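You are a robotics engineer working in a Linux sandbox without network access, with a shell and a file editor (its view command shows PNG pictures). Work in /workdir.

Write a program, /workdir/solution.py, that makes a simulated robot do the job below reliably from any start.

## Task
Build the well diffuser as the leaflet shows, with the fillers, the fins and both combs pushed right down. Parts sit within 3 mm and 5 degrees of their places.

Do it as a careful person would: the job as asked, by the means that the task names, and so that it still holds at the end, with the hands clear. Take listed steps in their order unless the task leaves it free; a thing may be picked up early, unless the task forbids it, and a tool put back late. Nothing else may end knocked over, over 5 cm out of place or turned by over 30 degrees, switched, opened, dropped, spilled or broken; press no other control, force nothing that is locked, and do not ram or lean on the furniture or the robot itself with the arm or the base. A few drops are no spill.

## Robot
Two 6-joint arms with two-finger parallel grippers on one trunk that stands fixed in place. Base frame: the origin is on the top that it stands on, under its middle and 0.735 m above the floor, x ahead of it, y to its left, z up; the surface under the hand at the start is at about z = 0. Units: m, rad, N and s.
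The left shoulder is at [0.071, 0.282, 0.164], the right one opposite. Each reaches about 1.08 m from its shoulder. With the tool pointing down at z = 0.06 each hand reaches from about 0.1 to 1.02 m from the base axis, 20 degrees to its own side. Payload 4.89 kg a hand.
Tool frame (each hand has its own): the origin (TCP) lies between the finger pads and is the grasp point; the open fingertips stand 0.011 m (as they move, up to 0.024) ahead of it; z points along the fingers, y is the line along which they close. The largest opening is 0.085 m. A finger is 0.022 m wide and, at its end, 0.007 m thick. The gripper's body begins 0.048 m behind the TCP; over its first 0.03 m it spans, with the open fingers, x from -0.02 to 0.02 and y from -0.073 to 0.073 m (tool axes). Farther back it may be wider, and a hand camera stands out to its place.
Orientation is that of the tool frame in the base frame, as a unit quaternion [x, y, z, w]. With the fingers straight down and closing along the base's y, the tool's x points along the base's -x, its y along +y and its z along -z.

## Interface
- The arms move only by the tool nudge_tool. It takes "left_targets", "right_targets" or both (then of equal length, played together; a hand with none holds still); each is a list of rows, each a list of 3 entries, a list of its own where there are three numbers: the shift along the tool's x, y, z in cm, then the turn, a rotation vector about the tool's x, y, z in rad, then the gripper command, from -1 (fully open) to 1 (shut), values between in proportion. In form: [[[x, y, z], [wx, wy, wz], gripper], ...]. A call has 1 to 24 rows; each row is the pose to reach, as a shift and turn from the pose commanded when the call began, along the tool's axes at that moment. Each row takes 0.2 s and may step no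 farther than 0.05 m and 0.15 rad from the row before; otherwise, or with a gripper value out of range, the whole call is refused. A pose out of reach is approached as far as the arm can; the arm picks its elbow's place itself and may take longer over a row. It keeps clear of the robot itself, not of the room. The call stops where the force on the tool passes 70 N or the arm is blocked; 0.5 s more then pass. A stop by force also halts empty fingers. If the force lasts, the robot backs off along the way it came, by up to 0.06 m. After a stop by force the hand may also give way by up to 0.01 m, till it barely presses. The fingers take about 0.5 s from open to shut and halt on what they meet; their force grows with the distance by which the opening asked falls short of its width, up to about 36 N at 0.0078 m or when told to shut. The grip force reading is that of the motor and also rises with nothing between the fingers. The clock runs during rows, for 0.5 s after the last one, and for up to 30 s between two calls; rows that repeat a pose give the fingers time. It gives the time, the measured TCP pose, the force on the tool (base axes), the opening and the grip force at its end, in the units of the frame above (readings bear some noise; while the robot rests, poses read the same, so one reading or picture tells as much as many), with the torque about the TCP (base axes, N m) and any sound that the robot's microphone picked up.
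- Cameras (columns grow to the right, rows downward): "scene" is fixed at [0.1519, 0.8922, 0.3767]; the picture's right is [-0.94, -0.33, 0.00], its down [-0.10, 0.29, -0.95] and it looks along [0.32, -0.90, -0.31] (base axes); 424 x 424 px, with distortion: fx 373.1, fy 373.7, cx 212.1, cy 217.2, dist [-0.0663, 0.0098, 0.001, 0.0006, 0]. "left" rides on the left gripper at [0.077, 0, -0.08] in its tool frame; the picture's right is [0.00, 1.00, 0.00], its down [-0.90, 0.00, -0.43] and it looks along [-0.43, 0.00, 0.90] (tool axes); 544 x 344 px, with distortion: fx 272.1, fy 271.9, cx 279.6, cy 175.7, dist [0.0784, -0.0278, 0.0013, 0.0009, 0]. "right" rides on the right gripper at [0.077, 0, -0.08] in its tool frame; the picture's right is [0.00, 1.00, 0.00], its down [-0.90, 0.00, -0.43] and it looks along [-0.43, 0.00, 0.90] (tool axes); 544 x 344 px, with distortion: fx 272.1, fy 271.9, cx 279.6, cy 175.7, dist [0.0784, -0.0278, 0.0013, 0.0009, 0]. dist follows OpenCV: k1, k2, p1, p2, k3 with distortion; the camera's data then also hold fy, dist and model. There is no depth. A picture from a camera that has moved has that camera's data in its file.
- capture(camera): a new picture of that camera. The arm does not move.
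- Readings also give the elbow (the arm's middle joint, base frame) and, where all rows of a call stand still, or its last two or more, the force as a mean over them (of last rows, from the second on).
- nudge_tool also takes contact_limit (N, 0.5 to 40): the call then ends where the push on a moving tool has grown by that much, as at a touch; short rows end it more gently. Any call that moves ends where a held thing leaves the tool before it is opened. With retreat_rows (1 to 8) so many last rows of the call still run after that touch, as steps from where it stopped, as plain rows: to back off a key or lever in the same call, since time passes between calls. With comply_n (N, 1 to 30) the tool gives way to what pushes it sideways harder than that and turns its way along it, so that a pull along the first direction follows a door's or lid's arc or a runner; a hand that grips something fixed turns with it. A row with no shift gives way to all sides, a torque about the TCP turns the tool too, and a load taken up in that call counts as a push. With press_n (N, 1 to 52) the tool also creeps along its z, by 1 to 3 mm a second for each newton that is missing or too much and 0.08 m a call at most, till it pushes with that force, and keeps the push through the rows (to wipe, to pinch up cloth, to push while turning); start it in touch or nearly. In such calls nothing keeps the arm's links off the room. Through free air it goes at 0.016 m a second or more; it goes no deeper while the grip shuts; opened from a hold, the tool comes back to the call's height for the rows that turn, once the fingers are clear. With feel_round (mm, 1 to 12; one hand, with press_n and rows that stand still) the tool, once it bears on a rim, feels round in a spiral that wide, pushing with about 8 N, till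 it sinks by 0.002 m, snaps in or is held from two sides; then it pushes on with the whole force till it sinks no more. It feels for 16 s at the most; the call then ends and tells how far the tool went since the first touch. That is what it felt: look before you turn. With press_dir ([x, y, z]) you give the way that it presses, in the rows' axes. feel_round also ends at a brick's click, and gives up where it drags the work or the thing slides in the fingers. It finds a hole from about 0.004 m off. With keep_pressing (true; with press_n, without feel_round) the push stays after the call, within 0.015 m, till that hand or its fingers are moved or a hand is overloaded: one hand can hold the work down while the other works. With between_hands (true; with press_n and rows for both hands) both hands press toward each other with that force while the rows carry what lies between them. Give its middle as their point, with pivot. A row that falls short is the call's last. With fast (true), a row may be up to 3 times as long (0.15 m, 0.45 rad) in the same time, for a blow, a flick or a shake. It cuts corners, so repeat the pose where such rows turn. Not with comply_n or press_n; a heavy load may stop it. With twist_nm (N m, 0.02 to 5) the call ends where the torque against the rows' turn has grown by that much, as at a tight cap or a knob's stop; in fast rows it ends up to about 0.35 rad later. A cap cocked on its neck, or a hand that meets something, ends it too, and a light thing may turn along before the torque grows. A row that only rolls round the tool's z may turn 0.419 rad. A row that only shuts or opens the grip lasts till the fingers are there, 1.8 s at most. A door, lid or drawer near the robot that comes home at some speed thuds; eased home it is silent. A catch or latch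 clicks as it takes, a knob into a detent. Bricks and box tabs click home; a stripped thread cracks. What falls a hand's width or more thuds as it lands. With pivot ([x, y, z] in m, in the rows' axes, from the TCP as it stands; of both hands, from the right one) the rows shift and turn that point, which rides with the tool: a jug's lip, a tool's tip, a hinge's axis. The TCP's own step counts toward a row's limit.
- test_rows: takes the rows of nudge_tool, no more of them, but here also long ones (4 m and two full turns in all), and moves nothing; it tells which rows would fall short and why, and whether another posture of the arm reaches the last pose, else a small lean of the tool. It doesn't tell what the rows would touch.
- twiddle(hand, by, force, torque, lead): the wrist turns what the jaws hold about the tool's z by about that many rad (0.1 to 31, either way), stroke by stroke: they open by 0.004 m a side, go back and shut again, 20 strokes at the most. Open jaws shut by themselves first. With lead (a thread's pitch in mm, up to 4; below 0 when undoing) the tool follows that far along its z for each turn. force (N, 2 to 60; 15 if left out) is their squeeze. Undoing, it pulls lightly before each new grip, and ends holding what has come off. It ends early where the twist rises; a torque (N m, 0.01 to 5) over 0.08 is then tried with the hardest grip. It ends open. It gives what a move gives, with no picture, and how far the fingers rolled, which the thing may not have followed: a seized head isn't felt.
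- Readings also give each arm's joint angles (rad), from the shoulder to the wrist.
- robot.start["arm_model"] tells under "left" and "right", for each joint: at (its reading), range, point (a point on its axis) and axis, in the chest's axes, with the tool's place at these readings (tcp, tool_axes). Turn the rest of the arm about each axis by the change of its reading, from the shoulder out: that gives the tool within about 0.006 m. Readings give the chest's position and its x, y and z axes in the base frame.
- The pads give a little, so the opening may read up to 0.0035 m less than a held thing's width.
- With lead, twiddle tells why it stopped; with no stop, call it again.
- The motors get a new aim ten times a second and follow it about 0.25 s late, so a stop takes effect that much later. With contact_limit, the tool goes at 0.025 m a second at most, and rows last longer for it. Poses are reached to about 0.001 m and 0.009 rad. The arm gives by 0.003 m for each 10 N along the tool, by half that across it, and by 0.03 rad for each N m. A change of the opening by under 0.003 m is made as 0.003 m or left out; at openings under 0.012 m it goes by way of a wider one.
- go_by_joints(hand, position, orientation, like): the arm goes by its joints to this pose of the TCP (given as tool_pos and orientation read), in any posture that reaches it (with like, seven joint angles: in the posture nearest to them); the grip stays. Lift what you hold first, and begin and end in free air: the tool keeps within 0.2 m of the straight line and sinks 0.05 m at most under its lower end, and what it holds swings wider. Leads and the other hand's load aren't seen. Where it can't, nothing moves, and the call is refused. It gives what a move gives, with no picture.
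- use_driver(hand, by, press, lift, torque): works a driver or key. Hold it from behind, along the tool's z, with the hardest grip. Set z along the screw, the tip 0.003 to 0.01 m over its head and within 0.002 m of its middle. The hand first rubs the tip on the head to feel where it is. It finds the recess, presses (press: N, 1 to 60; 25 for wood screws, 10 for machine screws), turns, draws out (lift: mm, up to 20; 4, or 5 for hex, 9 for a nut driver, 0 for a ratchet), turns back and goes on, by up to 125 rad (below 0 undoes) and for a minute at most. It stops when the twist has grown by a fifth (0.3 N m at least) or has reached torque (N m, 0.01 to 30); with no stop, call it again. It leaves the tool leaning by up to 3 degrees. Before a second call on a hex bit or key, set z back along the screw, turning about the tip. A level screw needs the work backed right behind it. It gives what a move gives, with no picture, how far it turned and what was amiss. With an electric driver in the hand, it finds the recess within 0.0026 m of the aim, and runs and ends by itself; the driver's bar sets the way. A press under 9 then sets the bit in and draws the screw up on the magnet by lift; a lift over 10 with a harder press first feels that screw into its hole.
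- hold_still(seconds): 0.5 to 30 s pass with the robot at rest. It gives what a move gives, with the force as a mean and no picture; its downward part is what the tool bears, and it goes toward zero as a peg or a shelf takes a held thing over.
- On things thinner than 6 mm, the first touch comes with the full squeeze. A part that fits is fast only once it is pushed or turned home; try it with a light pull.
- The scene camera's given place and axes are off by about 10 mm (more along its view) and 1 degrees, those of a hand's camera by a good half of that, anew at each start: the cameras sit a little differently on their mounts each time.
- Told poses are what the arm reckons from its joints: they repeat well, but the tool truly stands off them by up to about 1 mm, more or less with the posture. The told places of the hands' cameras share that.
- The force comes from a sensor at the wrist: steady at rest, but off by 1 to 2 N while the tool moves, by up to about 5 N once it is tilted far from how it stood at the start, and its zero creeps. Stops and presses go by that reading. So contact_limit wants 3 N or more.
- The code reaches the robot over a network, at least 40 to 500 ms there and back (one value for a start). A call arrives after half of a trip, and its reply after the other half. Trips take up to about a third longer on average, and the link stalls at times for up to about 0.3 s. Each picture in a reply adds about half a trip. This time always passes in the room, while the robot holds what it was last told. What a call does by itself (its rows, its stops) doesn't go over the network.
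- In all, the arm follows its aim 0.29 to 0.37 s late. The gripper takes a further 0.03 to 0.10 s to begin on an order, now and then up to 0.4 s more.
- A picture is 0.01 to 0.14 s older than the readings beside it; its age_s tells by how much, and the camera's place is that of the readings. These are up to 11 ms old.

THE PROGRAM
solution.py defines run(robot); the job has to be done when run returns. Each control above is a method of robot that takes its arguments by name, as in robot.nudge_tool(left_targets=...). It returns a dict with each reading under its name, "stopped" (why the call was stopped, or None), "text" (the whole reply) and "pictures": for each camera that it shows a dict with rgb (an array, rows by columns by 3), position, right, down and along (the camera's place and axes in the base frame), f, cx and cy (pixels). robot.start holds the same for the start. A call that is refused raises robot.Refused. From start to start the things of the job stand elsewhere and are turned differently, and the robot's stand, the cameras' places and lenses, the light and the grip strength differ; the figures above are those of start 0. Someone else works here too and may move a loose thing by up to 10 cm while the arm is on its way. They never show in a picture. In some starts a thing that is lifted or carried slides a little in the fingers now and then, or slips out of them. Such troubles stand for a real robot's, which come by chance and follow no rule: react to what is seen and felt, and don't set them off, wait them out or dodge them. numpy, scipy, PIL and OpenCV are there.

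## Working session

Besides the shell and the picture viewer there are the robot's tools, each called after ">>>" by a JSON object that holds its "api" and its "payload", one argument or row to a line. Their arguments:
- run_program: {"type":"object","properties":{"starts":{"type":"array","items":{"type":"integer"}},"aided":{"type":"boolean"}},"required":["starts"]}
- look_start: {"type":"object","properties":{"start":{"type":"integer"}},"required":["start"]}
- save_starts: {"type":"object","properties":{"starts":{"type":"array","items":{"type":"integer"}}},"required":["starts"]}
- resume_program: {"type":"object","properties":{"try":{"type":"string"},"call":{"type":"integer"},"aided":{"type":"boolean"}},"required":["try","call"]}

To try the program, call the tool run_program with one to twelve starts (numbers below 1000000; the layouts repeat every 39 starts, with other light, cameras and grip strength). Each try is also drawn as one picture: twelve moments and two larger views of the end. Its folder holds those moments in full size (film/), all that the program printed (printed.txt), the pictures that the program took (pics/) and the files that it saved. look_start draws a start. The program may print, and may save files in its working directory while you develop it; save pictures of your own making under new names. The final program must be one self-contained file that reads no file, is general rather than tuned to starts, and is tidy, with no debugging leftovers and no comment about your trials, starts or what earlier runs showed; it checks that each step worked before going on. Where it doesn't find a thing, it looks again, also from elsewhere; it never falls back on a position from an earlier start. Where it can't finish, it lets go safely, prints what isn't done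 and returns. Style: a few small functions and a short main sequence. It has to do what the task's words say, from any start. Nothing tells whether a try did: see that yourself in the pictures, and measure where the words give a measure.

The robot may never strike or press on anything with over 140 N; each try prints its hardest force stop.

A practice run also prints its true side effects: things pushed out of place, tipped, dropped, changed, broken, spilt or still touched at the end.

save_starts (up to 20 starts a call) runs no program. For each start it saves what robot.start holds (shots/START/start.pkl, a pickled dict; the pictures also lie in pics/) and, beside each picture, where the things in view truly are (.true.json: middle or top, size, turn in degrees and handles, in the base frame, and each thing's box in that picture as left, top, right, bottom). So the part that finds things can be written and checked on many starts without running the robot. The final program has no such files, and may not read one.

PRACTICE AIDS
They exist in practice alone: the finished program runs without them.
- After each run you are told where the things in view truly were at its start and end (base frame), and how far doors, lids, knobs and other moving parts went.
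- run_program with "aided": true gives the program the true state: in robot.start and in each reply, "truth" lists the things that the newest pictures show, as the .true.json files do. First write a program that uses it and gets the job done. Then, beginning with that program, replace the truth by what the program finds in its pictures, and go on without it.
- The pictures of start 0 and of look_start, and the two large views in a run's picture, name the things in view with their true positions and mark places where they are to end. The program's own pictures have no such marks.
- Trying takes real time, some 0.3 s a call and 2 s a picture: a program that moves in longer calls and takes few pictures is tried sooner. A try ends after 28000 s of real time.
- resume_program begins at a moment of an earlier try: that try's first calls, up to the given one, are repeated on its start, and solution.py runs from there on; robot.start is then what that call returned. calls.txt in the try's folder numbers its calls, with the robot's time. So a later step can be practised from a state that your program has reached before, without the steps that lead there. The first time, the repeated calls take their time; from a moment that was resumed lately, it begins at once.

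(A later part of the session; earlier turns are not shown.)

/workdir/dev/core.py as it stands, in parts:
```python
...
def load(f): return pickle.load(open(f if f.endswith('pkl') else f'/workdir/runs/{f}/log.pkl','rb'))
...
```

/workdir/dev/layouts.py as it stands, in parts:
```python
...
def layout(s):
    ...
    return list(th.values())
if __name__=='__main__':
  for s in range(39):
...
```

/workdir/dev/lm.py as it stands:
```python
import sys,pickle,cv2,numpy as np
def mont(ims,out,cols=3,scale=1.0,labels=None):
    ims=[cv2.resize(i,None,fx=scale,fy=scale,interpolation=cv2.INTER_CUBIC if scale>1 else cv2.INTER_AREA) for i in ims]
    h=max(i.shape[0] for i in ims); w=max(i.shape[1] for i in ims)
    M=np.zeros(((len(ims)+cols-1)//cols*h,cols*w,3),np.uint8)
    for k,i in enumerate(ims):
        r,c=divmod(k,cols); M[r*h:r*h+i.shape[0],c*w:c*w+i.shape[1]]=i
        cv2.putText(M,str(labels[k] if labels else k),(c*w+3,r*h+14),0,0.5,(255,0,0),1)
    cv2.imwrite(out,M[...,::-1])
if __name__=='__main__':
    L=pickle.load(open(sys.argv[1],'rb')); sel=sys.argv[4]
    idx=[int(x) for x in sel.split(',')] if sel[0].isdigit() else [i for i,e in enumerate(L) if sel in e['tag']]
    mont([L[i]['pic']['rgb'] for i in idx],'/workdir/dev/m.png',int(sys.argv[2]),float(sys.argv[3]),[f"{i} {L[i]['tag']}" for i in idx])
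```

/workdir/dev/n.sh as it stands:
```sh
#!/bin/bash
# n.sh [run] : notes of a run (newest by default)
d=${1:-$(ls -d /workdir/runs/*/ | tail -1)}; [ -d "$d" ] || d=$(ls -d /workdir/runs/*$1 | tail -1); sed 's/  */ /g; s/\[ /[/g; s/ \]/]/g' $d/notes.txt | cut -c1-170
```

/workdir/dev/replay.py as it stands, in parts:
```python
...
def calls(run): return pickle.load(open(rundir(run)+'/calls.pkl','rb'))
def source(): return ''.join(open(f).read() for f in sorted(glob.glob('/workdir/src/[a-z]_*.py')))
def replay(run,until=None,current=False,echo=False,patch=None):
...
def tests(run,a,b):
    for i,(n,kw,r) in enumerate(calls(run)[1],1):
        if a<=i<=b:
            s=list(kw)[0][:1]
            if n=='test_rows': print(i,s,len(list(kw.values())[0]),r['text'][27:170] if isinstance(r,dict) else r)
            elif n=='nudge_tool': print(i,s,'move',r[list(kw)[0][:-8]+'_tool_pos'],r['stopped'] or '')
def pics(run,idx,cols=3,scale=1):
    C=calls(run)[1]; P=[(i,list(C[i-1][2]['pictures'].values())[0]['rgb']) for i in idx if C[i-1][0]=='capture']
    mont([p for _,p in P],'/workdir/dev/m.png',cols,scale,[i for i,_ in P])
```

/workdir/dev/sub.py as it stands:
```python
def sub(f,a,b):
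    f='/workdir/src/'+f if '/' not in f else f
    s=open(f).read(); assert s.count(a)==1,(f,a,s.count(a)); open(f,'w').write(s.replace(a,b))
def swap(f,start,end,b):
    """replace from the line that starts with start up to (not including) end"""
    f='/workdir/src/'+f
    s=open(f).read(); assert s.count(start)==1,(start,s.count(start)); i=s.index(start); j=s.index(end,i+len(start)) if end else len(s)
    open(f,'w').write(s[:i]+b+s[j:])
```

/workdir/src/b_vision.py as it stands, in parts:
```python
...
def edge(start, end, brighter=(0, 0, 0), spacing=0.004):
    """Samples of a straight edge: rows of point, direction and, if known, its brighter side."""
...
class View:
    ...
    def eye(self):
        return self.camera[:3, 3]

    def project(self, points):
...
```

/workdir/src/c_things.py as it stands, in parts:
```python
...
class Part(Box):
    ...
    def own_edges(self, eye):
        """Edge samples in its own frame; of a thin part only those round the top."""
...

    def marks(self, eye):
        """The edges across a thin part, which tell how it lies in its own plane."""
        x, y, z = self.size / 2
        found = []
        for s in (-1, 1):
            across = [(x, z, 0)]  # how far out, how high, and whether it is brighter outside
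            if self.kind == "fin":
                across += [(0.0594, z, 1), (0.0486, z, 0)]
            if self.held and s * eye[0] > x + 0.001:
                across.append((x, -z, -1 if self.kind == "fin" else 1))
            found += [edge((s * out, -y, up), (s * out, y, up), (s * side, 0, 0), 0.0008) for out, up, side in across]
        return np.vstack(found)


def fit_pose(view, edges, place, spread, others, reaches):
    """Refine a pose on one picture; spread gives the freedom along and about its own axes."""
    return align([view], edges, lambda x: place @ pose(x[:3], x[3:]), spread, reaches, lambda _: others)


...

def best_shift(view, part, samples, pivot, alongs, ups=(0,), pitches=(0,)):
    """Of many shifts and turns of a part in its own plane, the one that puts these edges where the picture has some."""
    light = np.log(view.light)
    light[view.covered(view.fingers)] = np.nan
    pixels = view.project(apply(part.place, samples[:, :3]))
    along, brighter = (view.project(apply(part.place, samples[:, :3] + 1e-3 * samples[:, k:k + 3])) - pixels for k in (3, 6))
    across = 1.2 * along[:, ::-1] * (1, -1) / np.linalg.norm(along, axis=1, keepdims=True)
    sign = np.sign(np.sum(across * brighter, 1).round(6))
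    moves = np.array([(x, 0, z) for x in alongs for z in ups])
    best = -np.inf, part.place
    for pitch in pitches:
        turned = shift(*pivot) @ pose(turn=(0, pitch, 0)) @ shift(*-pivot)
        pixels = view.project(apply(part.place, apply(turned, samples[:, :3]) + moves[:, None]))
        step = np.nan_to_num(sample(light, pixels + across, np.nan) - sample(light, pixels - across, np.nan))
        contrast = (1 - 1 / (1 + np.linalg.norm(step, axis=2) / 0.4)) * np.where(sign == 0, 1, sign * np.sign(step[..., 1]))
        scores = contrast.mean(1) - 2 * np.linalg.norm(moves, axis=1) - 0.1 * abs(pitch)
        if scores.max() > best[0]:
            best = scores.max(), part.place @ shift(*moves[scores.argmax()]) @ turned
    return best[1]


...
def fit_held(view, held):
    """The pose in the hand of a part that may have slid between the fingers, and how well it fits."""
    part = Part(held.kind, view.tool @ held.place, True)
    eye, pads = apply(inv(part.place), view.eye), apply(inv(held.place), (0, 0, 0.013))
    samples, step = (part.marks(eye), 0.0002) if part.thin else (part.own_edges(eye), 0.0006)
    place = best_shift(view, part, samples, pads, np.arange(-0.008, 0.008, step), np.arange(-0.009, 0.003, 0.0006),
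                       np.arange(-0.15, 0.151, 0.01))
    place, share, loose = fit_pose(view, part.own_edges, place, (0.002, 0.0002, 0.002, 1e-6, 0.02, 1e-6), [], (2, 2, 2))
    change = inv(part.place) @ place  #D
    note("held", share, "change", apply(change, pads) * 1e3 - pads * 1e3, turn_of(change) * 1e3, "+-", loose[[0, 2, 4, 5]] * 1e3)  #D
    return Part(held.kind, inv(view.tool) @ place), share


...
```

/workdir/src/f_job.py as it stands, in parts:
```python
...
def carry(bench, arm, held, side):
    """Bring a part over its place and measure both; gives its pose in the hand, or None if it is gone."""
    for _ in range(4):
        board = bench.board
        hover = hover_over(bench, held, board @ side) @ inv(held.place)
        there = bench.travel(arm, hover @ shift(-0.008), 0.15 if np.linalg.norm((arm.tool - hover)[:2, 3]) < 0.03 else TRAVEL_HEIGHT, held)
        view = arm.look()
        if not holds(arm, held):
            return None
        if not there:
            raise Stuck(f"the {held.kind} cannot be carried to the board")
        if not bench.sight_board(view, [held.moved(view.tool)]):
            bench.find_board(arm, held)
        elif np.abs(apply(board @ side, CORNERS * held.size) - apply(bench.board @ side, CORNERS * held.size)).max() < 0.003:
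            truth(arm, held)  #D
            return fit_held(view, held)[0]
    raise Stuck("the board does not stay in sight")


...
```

```bash
cd /workdir/dev; cat > held.py <<'E'
"""collect in-hand pictures: list of dict(run, call, pic, mount, width, held kind/place, truth in tool frame)"""
from replay import *
import cv2,sys
def collect(run):
    got=[]
    def patch(ns):
        f=ns['fit_held']; ns['truth']=lambda *a:None; ns['_CALLS']=[(0,0,{'text':''})]
        def g(view,held,*a):
            r=C[view.call-1][2]; T=[t for t in r.get('truth',[]) if held.kind.split()[-1] in t['name']]
            t=min(T,key=lambda t:np.linalg.norm(t['centre']-view.tool[:3,3])) if T else None
            got.append(dict(run=run,call=view.call,pic=list(r['pictures'].values())[0],mount=view.mount,kind=held.kind,place=held.place,truth=t,board=ns['bench'].board))
            return f(view,held,*a)
        ns['fit_held']=g
    C=calls(run)[1]; replay(run,patch=patch); return got
if __name__=='__main__':
    D=pickle.load(open('held.pkl','rb')) if os.path.exists('held.pkl') else []
    for r in sys.argv[1:]: D+=collect(r)
    pickle.dump(D,open('held.pkl','wb')); print(len(D))
E
time python3 held.py 023_start0 023_start4 023_start9; cat > t8.py <<'E'
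from replay import *
import cv2
N={}; exec(source(),N); N['note']=lambda *a:None
D=pickle.load(open('held.pkl','rb'))
def show(v,h,crop=(0,230,245,315),k=3,dots=True):
    im=cv2.resize(v.rgb,None,fx=k,fy=k,interpolation=cv2.INTER_CUBIC); p=N['Part'](h.kind,v.tool@h.place,True)
    S=p.own_edges(N['apply'](N['inv'](p.place),v.eye))
    c=int(v.project(N['apply'](v.tool,[0.05,0,0.01]))[0])
    for u in v.project(N['apply'](p.place,S[:,:3]))[::2]: 
        if dots: cv2.circle(im,tuple(np.round((u+0.5)*k-0.5).astype(int)),1,(0,255,255),-1)
    return im[crop[0]*k:crop[1]*k,(c-28)*k:(c+28)*k]
def get(d):
    v=N['View'](d['pic'],d['mount'],N['KINDS'][d['kind']][0][1]); v.rgb=d['pic']['rgb']; return v,N['Part'](d['kind'],d['place'])
if __name__=='__main__':
    S=[d for d in D if (d['run'][-1]=='0' and d['kind']=='fin') or (d['kind']=='comb' and d['call'] in(483,409,444))]+[d for d in D if d['kind']=='fin' and d['run'][-1] in '49'][::8]
    mont([show(*get(d)) for d in S],'m.png',10,1,[f"{d['run'][-1]}:{d['call']}" for d in S])
E
python3 t8.py
```

```text
Not finished: no fin was found
Not finished: no comb was found
Not finished: a comb does not go in
47
real	0m58.615s
user	1m1.534s
sys	0m2.300s
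```

View /workdir/dev/m.png

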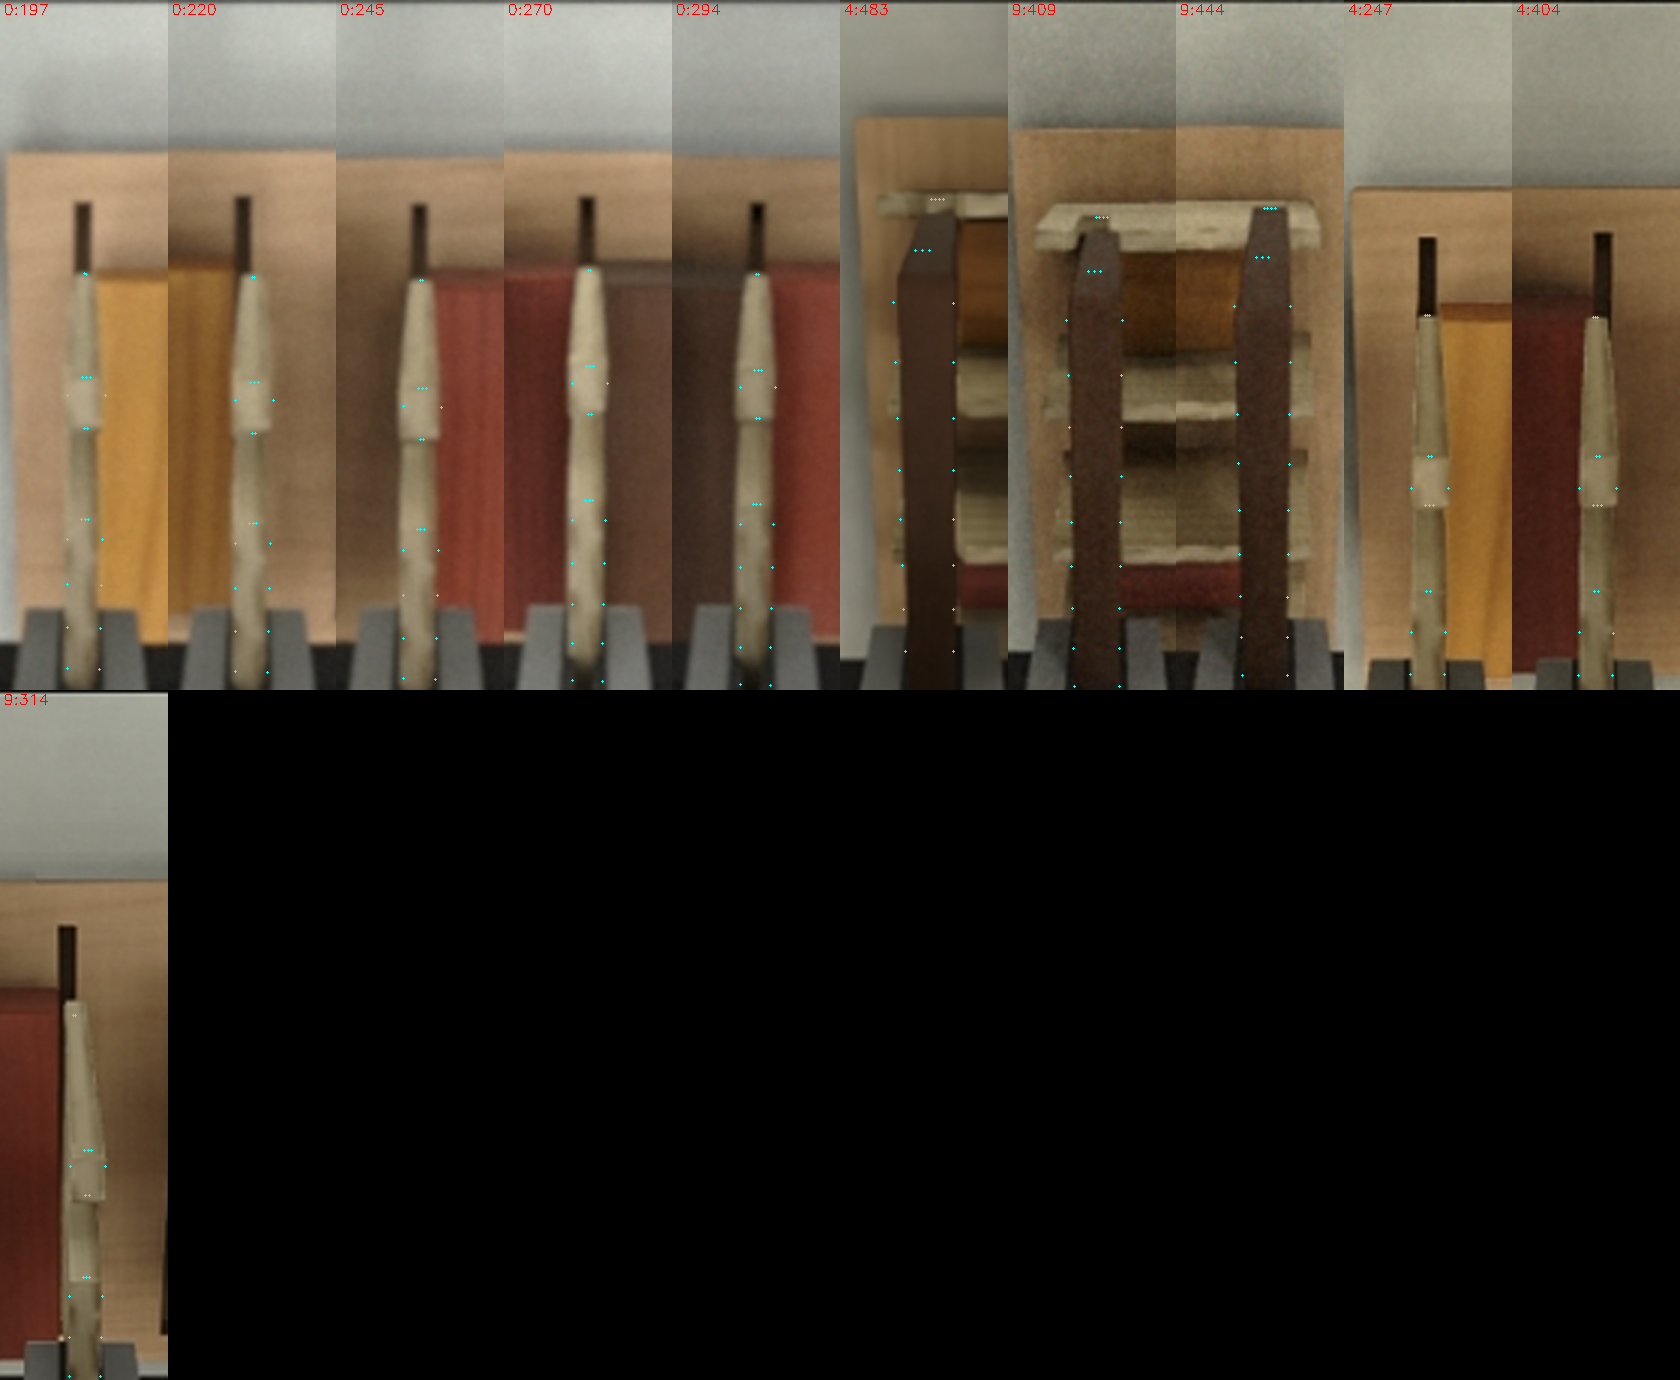

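```bash
cd /workdir/dev; cat > t9.py <<'E'
from t8 import *
for d in D:
  if (d['run'][-1],d['call']) in (('0',294),('0',270)):
    v,h=get(d); g=N
    part=g['Part'](h.kind,v.tool@h.place,True); eye=g['apply'](g['inv'](part.place),v.eye); pads=g['apply'](g['inv'](h.place),(0,0,0.013))
    S=part.marks(eye)
    P=g['best_shift'](v,part,S,pads,np.arange(-0.008,0.008,0.0002),np.arange(-0.009,0.003,0.0006),np.arange(-0.15,0.151,0.01))
    ch=g['inv'](part.place)@P; print(eye*1e3,pads*1e3,(g['apply'](ch,pads)-pads)*1e3,g['turn_of'](ch)*1e3)
    for Q in (part.place,P):
        px=v.project(g['apply'](Q,S[2::5,:3])); L=np.log(v.light)
        st=g['sample'](L,px[None]+(0,-1.2))-g['sample'](L,px[None]+(0,1.2))
        print(np.c_[S[2::5,[0,2]]*1e3,px,st[0][:,1]].round(2).tolist())
E
python3 t9.py
```

```text
[-87.75  -0.37 127.45] [-15.5    0.    33.63] [ 1.8  0.  -9. ] [-0. 30.  0.]
[[-65.0, 37.0, 283.31, 121.54, -0.06], [-59.4, 37.0, 283.14, 137.66, 0.26], [-48.6, 37.0, 282.84, 166.42, -0.03], [-65.0, -37.0, 283.13, 89.51, -1.21], [65.0, 37.0, 281.07, 365.13, 0.0], [59.4, 37.0, 281.12, 358.13, 0.0], [48.6, 37.0, 281.24, 344.05, -0.34]]
[[-65.0, 37.0, 283.22, 121.62, -0.06], [-59.4, 37.0, 283.06, 136.4, 0.32], [-48.6, 37.0, 282.79, 162.79, -0.02], [-65.0, -37.0, 283.12, 87.19, -1.84], [65.0, 37.0, 281.14, 345.3, 0.0], [59.4, 37.0, 281.2, 338.88, -0.09], [48.6, 37.0, 281.3, 325.94, -0.05]]
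[-87.83  -0.37 127.45] [-15.95   0.    33.35] [-1.4 -0.  -2.4] [ -0. 120.  -0.]
[[-65.0, 37.0, 283.29, 122.9, 0.02], [-59.4, 37.0, 283.12, 138.98, 0.58], [-48.6, 37.0, 282.83, 167.7, 0.16], [-65.0, -37.0, 283.11, 90.86, -1.81], [65.0, 37.0, 281.06, 366.92, 0.0], [59.4, 37.0, 281.11, 359.89, 0.0], [48.6, 37.0, 281.23, 345.73, 0.0]]
[[-65.0, 37.0, 283.33, 123.69, -0.08], [-59.4, 37.0, 283.15, 139.62, 0.52], [-48.6, 37.0, 282.85, 167.48, 0.15], [-65.0, -37.0, 283.3, 73.83, -0.78], [65.0, 37.0, 281.17, 341.62, -0.07], [59.4, 37.0, 281.22, 336.0, -0.02], [48.6, 37.0, 281.32, 324.57, -0.09]]
```

```bash
cd /workdir/dev; python3 - <<'E'
from sub import *
swap('c_things.py','    def marks(','def fit_pose','''    def marks(self, eye):
        """The edges across a thin part's ends, which tell how it lies in its own plane."""
        x, y, z = self.size / 2
        found = []
        for s in (-1, 1):
            beyond = s * eye[0] - x
            across = [(x, z, 0)]  # how far out, how high, and whether it is brighter outside
            if self.kind == "fin":
                across += [(0.0594, z, 1), (0.0486, z, 0)] + [(x, -z, -1)] * int(self.held and beyond > 0.001)
            else:
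                across += [(x, -z, 1)] * int(beyond > 0.001)
            if s * eye[0] > 0 or (beyond > -0.23 and not self.held):
                found += [edge((s * out, -y, up), (s * out, y, up), (s * side, 0, 0), y / 3) for out, up, side in across]
        return np.vstack(found)


''')
sub('c_things.py','light = np.log(view.light)','light = np.log(view.light + 0.04)')
sub('c_things.py','pivot, alongs, ups=(0,), pitches=(0,)):','pivot, alongs, ups=(0,), pitches=(0,), stiffness=2):')
sub('c_things.py','scores = contrast.mean(1) - 2 * np.linalg.norm(moves, axis=1) - 0.1 * abs(pitch)','scores = contrast.mean(1) - np.abs(moves) @ (stiffness, 0, 5) - 0.3 * abs(pitch)')
sub('c_things.py','np.arange(-0.15, 0.151, 0.01))','np.arange(-0.15, 0.151, 0.01), 40 if part.thin else 2)')
sub('c_things.py','(0.002, 0.0002, 0.002, 1e-6, 0.02, 1e-6)','(0.0003 if part.thin else 0.002, 0.0002, 0.002, 1e-6, 0.02, 1e-6)')
E
cat > t9.py <<'E'
from t8 import *
g=N
for d in D:
    v,h=get(d)
    if d['kind']=='comb':   # put the prior where the truth says, lengthwise
        t=g['apply'](g['inv'](v.tool@h.place),d['truth']['centre']); h.place=h.place@g['shift'](t[0]*(d['truth']['tilt']==0)-0.002*(d['truth']['tilt']>0))
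    f,s=g['fit_held'](v,h); ch=g['inv'](h.place)@f.place; pads=g['apply'](g['inv'](h.place),(0,0,0.013))
    t=g['apply'](g['inv'](v.tool@f.place),d['truth']['centre'])*1e3
    print(d['run'][-1],d['call'],d['kind'][:4],'%.2f'%s,((g['apply'](ch,pads)-pads)*1e3).round(1),'%.0f'%(g['turn_of'](ch)[1]*1e3),'| err',t.round(1),'tilt',d['truth']['tilt'])
E
python3 t9.py | sed 's/  */ /g'
```

```text
0 65 low 0.90 [-0.8 0.4 -1. ] 8 | err [ 0.7 -0.9 0.9] tilt 0
0 90 low 0.98 [-0. 0.1 -0.5] 19 | err [ 0.4 -0.7 0.8] tilt 0
0 112 midd 0.88 [-0.8 0.3 -1.5] 11 | err [ 0.8 -1.1 1.5] tilt 0
0 150 midd 1.00 [0.5 0.2 0.3] 35 | err [ 0.5 -0.3 0.6] tilt 0
0 174 high 0.91 [-0.6 0.3 -0.8] 6 | err [ 0.4 -1.3 0.5] tilt 0
0 197 fin 0.64 [ 1.9 -0.3 -6.9] 13 | err [-2. 0.3 6.8] tilt 0
0 220 fin 0.69 [ 1.4 -0.4 -6.2] 12 | err [-2.7 0.2 6.7] tilt 0
0 245 fin 0.78 [ 1.8 -0.4 -6.5] 13 | err [-2. -0.3 7.3] tilt 0
0 270 fin 0.67 [-0.3 -0.4 -0.7] -2 | err [-0.9 -0.6 1.1] tilt 0
0 294 fin 0.80 [-0.7 -0.6 2.1] -10 | err [ 0.2 -0.2 -2.5] tilt 0
4 81 low 0.84 [ 1.1 0.1 -1.4] -11 | err [-1.4 0.4 1.3] tilt 0
4 110 low 0.92 [-0.2 -0.2 -0.6] 21 | err [0.5 0.3 0.4] tilt 0
4 133 midd 0.88 [-0.6 -0.1 -1.9] -12 | err [0.8 0.5 1.9] tilt 0
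4 196 midd 0.98 [ 0.3 -0.2 -0.2] 23 | err [0.5 0.5 0.3] tilt 0
4 222 high 0.88 [-0.6 -0.3 -1.5] 17 | err [ 0.6 -0.5 1.5] tilt 1
4 247 fin 0.81 [-0.6 -0.1 -1.1] -3 | err [0.3 0.3 1.3] tilt 0
4 273 fin 0.82 [-0.4 -0.1 -0.8] -3 | err [0.4 0.2 1. ] tilt 0
4 282 fin 0.95 [ 0.3 -0. 1. ] -8 | err [1.8 0.2 3. ] tilt 0
4 309 fin 0.75 [-0.5 -0.1 -0.8] -3 | err [ 0.6 -0.3 1.5] tilt 0
4 319 fin 0.81 [ 0.9 -0. 2.6] -3 | err [ 0.8 -0.4 0.8] tilt 0
4 343 fin 0.80 [ 0.8 -0.1 2.6] 5 | err [-0.2 0.5 -3. ] tilt 1
4 353 fin 0.93 [-0.3 0. -0.9] 8 | err [ 0.6 0.4 -1.9] tilt 1
4 379 fin 0.91 [-0.9 -0.1 -1.8] -4 | err [ 1.1 -0.4 1.7] tilt 0
4 404 fin 0.84 [-0.6 -0.1 -1.5] -5 | err [ 0.8 -0. 1.6] tilt 0
4 430 fin 0.91 [-0.4 -0.1 -1.1] -0 | err [ 0.7 -0.4 1.2] tilt 0
4 455 fin 0.93 [-0.9 -0. -3.2] -11 | err [ 1.5 -0.2 3. ] tilt 0
4 483 comb 0.79 [-0. -0.3 1. ] -1 | err [-0. 0.5 -1.1] tilt 0
9 65 low 0.83 [ 0.9 -0.2 -1. ] -12 | err [-0.1 0.3 1.2] tilt 0
9 86 low 0.78 [-0.6 0. -0.4] 4 | err [-0.2 0. 0.1] tilt 0
9 107 midd 0.85 [-1.1 0. -5.1] 10 | err [ 0.2 -0.2 0.9] tilt 1
9 145 midd 0.90 [-0.3 0. 0.3] -34 | err [ 0.2 -0.1 1. ] tilt 0
9 166 high 0.78 [ 0.6 -0.1 -1.2] -6 | err [-1. 0.2 1.5] tilt 0
9 190 fin 0.86 [-0.9 -0.3 2.3] -10 | err [ 0.8 0.6 -2.1] tilt 0
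9 214 fin 0.80 [-0.4 -0.1 -1.5] 67 | err [ 0.3 0.6 -2.6] tilt 5
9 238 fin 0.79 [ 0.2 -0.1 -0.4] 2 | err [-0.5 0.2 0.2] tilt 0
9 263 fin 0.75 [ 0.7 -0.1 -1. ] 4 | err [-0.6 0.4 1.8] tilt 0
9 289 fin 0.73 [-0.4 -0.2 0.4] 39 | err [-0.1 0.5 -2.5] tilt 3
9 314 fin 0.82 [-1.1 -0.2 1.3] 32 | err [ 0.8 0.6 -3.6] tilt 3
9 327 fin 0.82 [ 0.1 0. -0.4] -12 | err [ 0. 0.6 -2.3] tilt 0
9 354 fin 0.84 [-1.4 -0.3 2.3] -11 | err [ 0.2 0.8 -2. ] tilt 0
9 379 fin 0.86 [ 0.3 -0.1 -0.5] 2 | err [-1. 0.7 0.9] tilt 0
9 409 comb 0.78 [ 1.2 -0. -0.8] -42 | err [-2. 0.4 3.1] tilt 0
9 416 comb 0.68 [-0.5 0. 0.2] 61 | err [ 1.9 0.2 -7.7] tilt 0
9 444 comb 0.80 [ 7.2 -0.1 1.9] -13 | err [-7.2 0.8 -7.1] tilt 5
9 453 comb 0.85 [ 2.7 0. -0.5] -72 | err [-4.1 0.9 4.6] tilt 0
9 463 comb 0.87 [ 0.1 -0. 1.9] 71 | err [ 1.7 1. -8. ] tilt 0
9 473 comb 0.94 [-0.5 -0. 1.2] 42 | err [ 1.4 1.1 -5.7] tilt 0
```

```bash
cd /workdir; for r in 023_start0 023_start4 023_start5 023_start9; do echo $r; dev/n.sh $r | grep "==\|true in\|\] held\|left the" | awk '/==/{k=$3" "$4; g=$0; sub(/.*grip/,"",g); n=0} /true in/{t=$0; sub(/.*hand/,"",t)} /\] held/{if(n==0){h=$0; sub(/.*change/,"",h); sub(/\+-.*/,"",h); printf "%s g%s T%s\n",k,substr(g,1,22),t}; n++} /TEXT/{print}' | cut -c1-100; done; dev/n.sh 023_start4 | sed -n '/^\[27[3-9]/p;/^\[28[0-9]/p' | cut -c1-120
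```

```text
023_start0
low filler g [0. -0. 0.019] -1.22e T [-0.109 -0.535 -0.134] tilt 0
low filler g [-0.03 0. 0.019] -1.2 T [0.277 -0.602 -0.232] tilt 0
middling filler g [0. -0. 0.021] -1.22e T [-0.114 -0.715 -0.024] tilt 0
middling filler g [-0.036 0. 0.023] 0.2 T [0.694 -0.138 -0.277] tilt 0
high filler g [0. -0. 0.037] -1.22e T [-0.283 -0.924 -0.252] tilt 0
fin left g [-0.016 0. 0.04] 1.22 T [-0.397 0.032 -0.215] tilt 0
fin left g [-0.016 0. 0.04] 1.22 T [-1.6 -0.1 0.3] tilt 0
fin left g [-0.016 0. 0.04] 1.22 T [-0.461 -0.693 0.581] tilt 0
fin left g [-0.016 0. 0.047] 1.2 T [-1.1 -1. 0.5] tilt 0
fin left g [-0.016 0. 0.047] 1.2 T [-0.184 -0.783 -0.295] tilt 0
023_start4
low filler g [-0. 0. 0.019] 1.22e- T [-0.211 0.532 -0.181] tilt 0
low filler g [-0.03 0. 0.019] -1.2 T [0.147 0.114 -0.855] tilt 0
middling filler g [0. -0. 0.021] -1.22e T [0.285 0.403 -0.009] tilt 0
middling filler g [-0.03 0. 0.021] -1.2 T [0.43 0.316 -0.503] tilt 0
high filler g [0. -0. 0.037] -1.22e T [-0.393 -0.708 0.034] tilt 1
fin left g [0.016 -0. 0.04] -1.2 T [-0.263 0.167 0.135] tilt 0
fin left g [0.016 -0. 0.04] -1.2 T [0.093 0.048 0.091] tilt 0
fin left g [0.016 -0. 0.04] -1.2 T [0.222 -0.421 0.631] tilt 0
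fin left g [0.016 -0. 0.047] -1. T [0.386 0.44 -0.291] tilt 1
fin left g [0.016 -0. 0.047] -1. T [0.308 -0.533 -0.206] tilt 0
fin left g [0.016 -0. 0.04] -1.2 T [0.337 -0.14 0.06] tilt 0
fin left g [0.016 -0. 0.04] -1.2 T [0.307 -0.532 0.087] tilt 0
fin left g [0.016 -0. 0.04] -1.2 T [0.847 -0.197 -0.357] tilt 0
comb right g [0.068 -0. 0.036] -1. T [-1.9 0.2 -0.2] tilt 0
023_start5
low filler g [0. -0. 0.019] -1.22e T [0.116 0.261 -0.019] tilt 0
low filler g [-0. 0. 0.019] 1.22e- T [-0.015 -0.253 0.106] tilt 1
middling filler g [-0. 0. 0.021] 1.22e- T [1.3 0. 0.2] tilt 0
middling filler g [-0. 0. 0.021] 1.22e- T [-0.171 -0.204 0.57] tilt 1
high filler g [-0. 0. 0.037] 1.22e- T [-0.2 -0.4 -3.] tilt 0
[187] TEXT stopped in row 3 (left hand): the held thing left the tool; the commanded pose is now the
023_start9
low filler g [-0. 0. 0.019] 1.22e- T [0.836 0.092 0.125] tilt 0
low filler g [0. -0. 0.019] -1.22e T [-0.791 0.024 -0.308] tilt 0
middling filler g [0. -0. 0.021] -1.22e T [-1. -0.1 -4.2] tilt 1
middling filler g [0.036 0. 0.023] -0.2 T [0.243 -0.062 0.24] tilt 0
high filler g [-0. 0. 0.037] 1.22e- T [-0.287 0.107 0.285] tilt 0
fin left g [-0.016 0. 0.04] 1.22 T [0.243 0.241 0.345] tilt 0
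fin left g [-0.016 0. 0.04] 1.22 T [-2.1 0.4 -5.1] tilt 5
fin left g [-0.016 0. 0.04] 1.22 T [-0.38 0.139 -0.206] tilt 0
fin left g [-0.016 0. 0.047] 1.2 T [-0.011 0.301 0.657] tilt 0
fin left g [-0.016 0. 0.047] 1.2 T [-1.9 0.3 -2.7] tilt 3
fin left g [-0.016 0. 0.04] 1.22 T [-1.3 0.3 -2.8] tilt 3
fin left g [-0.016 0. 0.04] 1.22 T [-0.848 0.523 0.418] tilt 0
fin left g [-0.016 0. 0.04] 1.22 T [-0.8 0.526 0.448] tilt 0
comb right g [0.068 -0. 0.036] -1. T [-2.9 0.4 -0.7] tilt 0
comb right g [0.068 -0. 0.036] -1. T [-1.7 0.8 -6.2] tilt 5
[273] board 0.83 [0.1 0.1 1.3] [-0.177 0.444] -1.38
[273] true in hand [0.093 0.048 0.091] tilt 0
[273] held 0.85 change [-1.1 -0.1 -3.2] [0. -8.9 -0.] +- [0.6 2.1 6.3 0.]
[277] fed True left 6.5
[278] lowered True off [-0.7 1.4 5.6] [0.2 0. 0.4]
[282] board 0.833 [0.2 0.1 1.4] [0.331 -0.429] 1.82
[282] true in hand [2.3 0.2 3.9] tilt 0
[282] held 0.947 change [0.4 -0. 1.2] [0. -7.6 -0.] +- [0.4 1.4 5.1 0.]
[289] fed True left 3.9
```

```bash
cd /workdir; dev/n.sh 023_start5 | tail -8 | cut -c1-140; sed -n '183,190p' runs/023_start5/calls.txt; ls runs/023_start5/film; cd dev; python3 -c "
from replay import *
tests('023_start5',180,190)
import cv2
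a=cv2.imread(sorted(glob.glob('../runs/023_start5/film/*'))[-1]); print(a.shape)
C=calls('023_start5')[1]
print([ (t['centre'],t['tilt'],t['yaw']) for t in C[-1][2].get('truth',[]) if 'fin' in t['name']][:9])
"; grep -h "sound\|thud" -i ../runs/023_start5/notes.txt | head
```

```text
[172] pushed None off [0.322 0.082 0.023] [-1.3 -1.6 10.9]
[175] board 0.949 [0.1 0.1 1.1] [0.103 -0.124] -0.554
[175] check 0.663 [-0.535 -0.172] -0.472
[180] == fin left at [0.457 0.268] grip [0.016 -0. 0.04] -1.22e-16
[183] part fin 0.766 0.922 [0.2 0.2 4.9] [1.8 0.1] -5.21
[186] gripped 0.0039
[187] TEXT stopped in row 3 (left hand): the held thing left the tool; the commanded pose is now the measured one
[187] move ended stopped in row 3 (left hand): the held thing left the tool; the commanded pose is now the measured one [0. 0. 0.]
183 289.1 s capture
184 290.8 s nudge_tool
185 293.1 s nudge_tool
186 294.3 s nudge_tool
187 295.9 s nudge_tool
188 296.1 s test_rows
189 300.3 s nudge_tool
190 300.5 s capture
00_0s.png
01_21s.png
02_40s.png
03_61s.png
04_81s.png
05_99s.png
06_121s.png
07_144s.png
08_171s.png
09_219s.png
10_258s.png
11_301s.png
180 l 10 
181 l 8 
182 l move [0.4406, 0.2693, 0.1756] 
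184 l move [0.4392, 0.2704, 0.1154] 
185 l move [0.4392, 0.2702, 0.0853] 
186 l move [0.4392, 0.2702, 0.0854] 
187 l move [0.4391, 0.2703, 0.1105] stopped in row 3 (left hand): the held thing left the tool; the commanded pose is now the measured one
188 l 6 
189 l move [0.1399, 0.043, 0.1554] 
(400, 640, 3)
[([0.482, 0.462, 0.045], 0, -8.0), ([0.478, 0.434, 0.045], 0, -8.0), ([0.474, 0.406, 0.045], 0, -8.0), ([0.47, 0.379, 0.045], 0, -8.0), ([0.466, 0.351, 0.045], 0, -8.0), ([0.462, 0.323, 0.045], 0, -8.0), ([0.458, 0.295, 0.045], 0, -8.0), ([0.453, 0.268, 0.045], 0, -8.0)]
```

View /workdir/runs/023_start5/film.png

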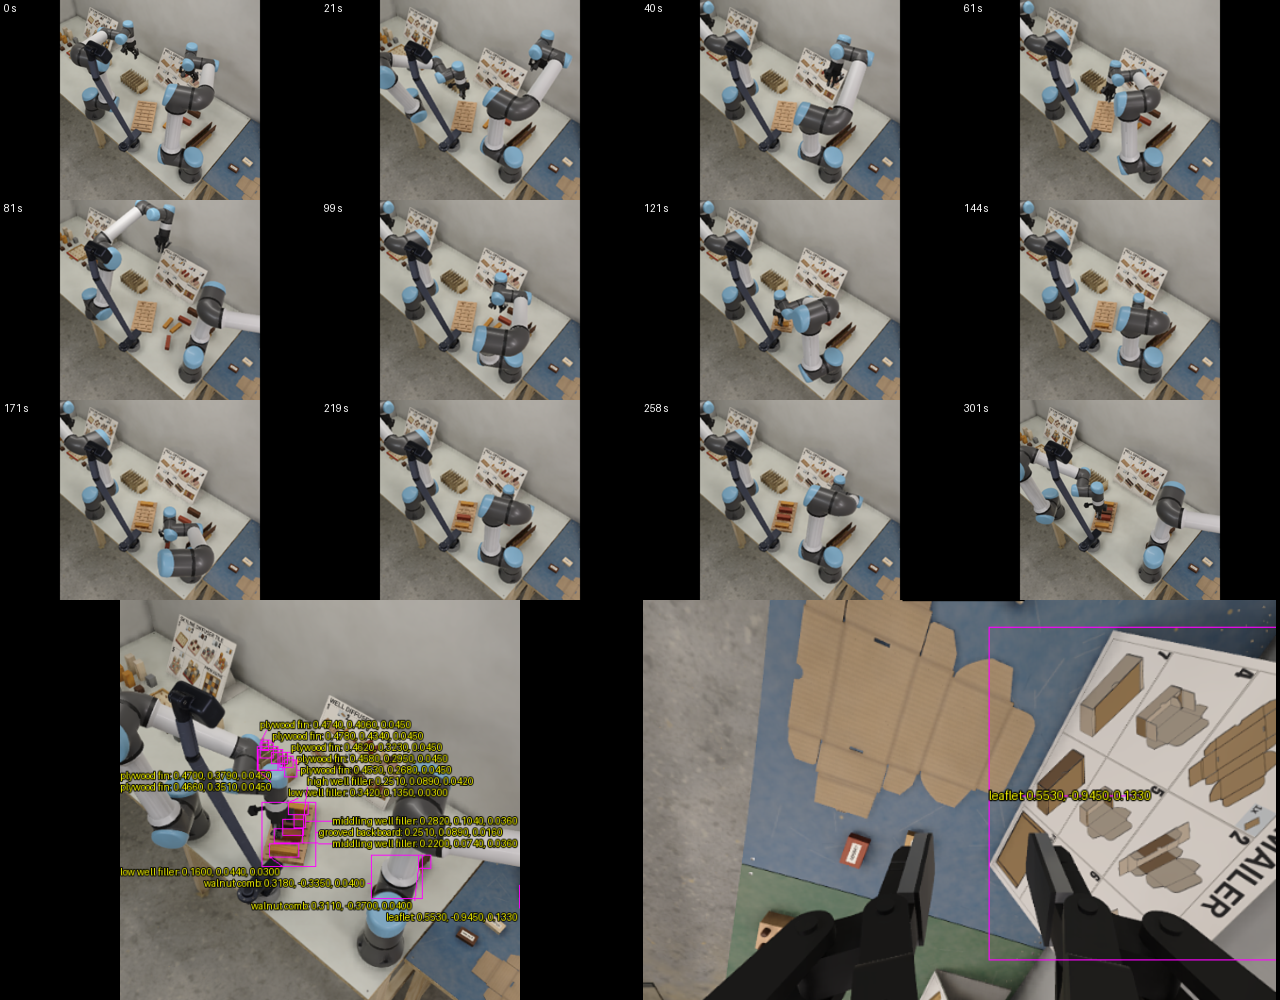

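```bash
cd /workdir/dev; python3 -c "
from replay import *
tests('023_start4',528,541)
C=calls('023_start4')[1]
print(C[537][2]['text'][:330]); print(C[537][2]['right_tool_pos'])
from layouts import *
for s in (4,9,19,3):
  print([ (t['name'][:12],t['centre'],t['size'],t['yaw']) for t in layout(s) if 'leaflet' in t['name']])
" | cut -c1-330
```

```text
529 r 9 
530 r move [0.3331, -0.8324, 0.4168] 
531 r move [0.3237, -0.866, 0.4158] 
532 l 5 
533 l move [0.3728, 0.6514, 0.4342] 
535 l 5 
536 l move [0.3261, 0.8675, 0.4156] 
537 r 5 
538 r move [0.4747, -0.725, 0.432] stopped in row 14 (right hand): the arm was blocked (hand on something outside); the commanded pose is now the measured one
539 r 5 
540 r move [0.4878, -0.6411, 0.439] 
time: 837.6
left_tool_pos: [0.326, 0.867, 0.4148]
left_orientation: [-0.604, 0.797, 0.002, -0.003]
left_ft_force: [-0.3, -0.2, -0.8]
left_torque: [0.04, -0.03, 0.03]
left_grip_width: 0.0167
left_grasp_force: 0.1
left_joint angles: [-1.292, 0.042, 0.0, 1.354, 1.393, 1.578, 0.005]
left_elbow: [0.072, 0.4349, 0.5892]
right_tool_pos
[0.4747, -0.725, 0.432]
[('leaflet', [0.55, -0.078, 0.133], [0.42, 0.193, 0.265], -98.0)]
[('leaflet', [0.598, -0.096, 0.133], [0.42, 0.193, 0.265], -96.0)]
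[]
[]
```

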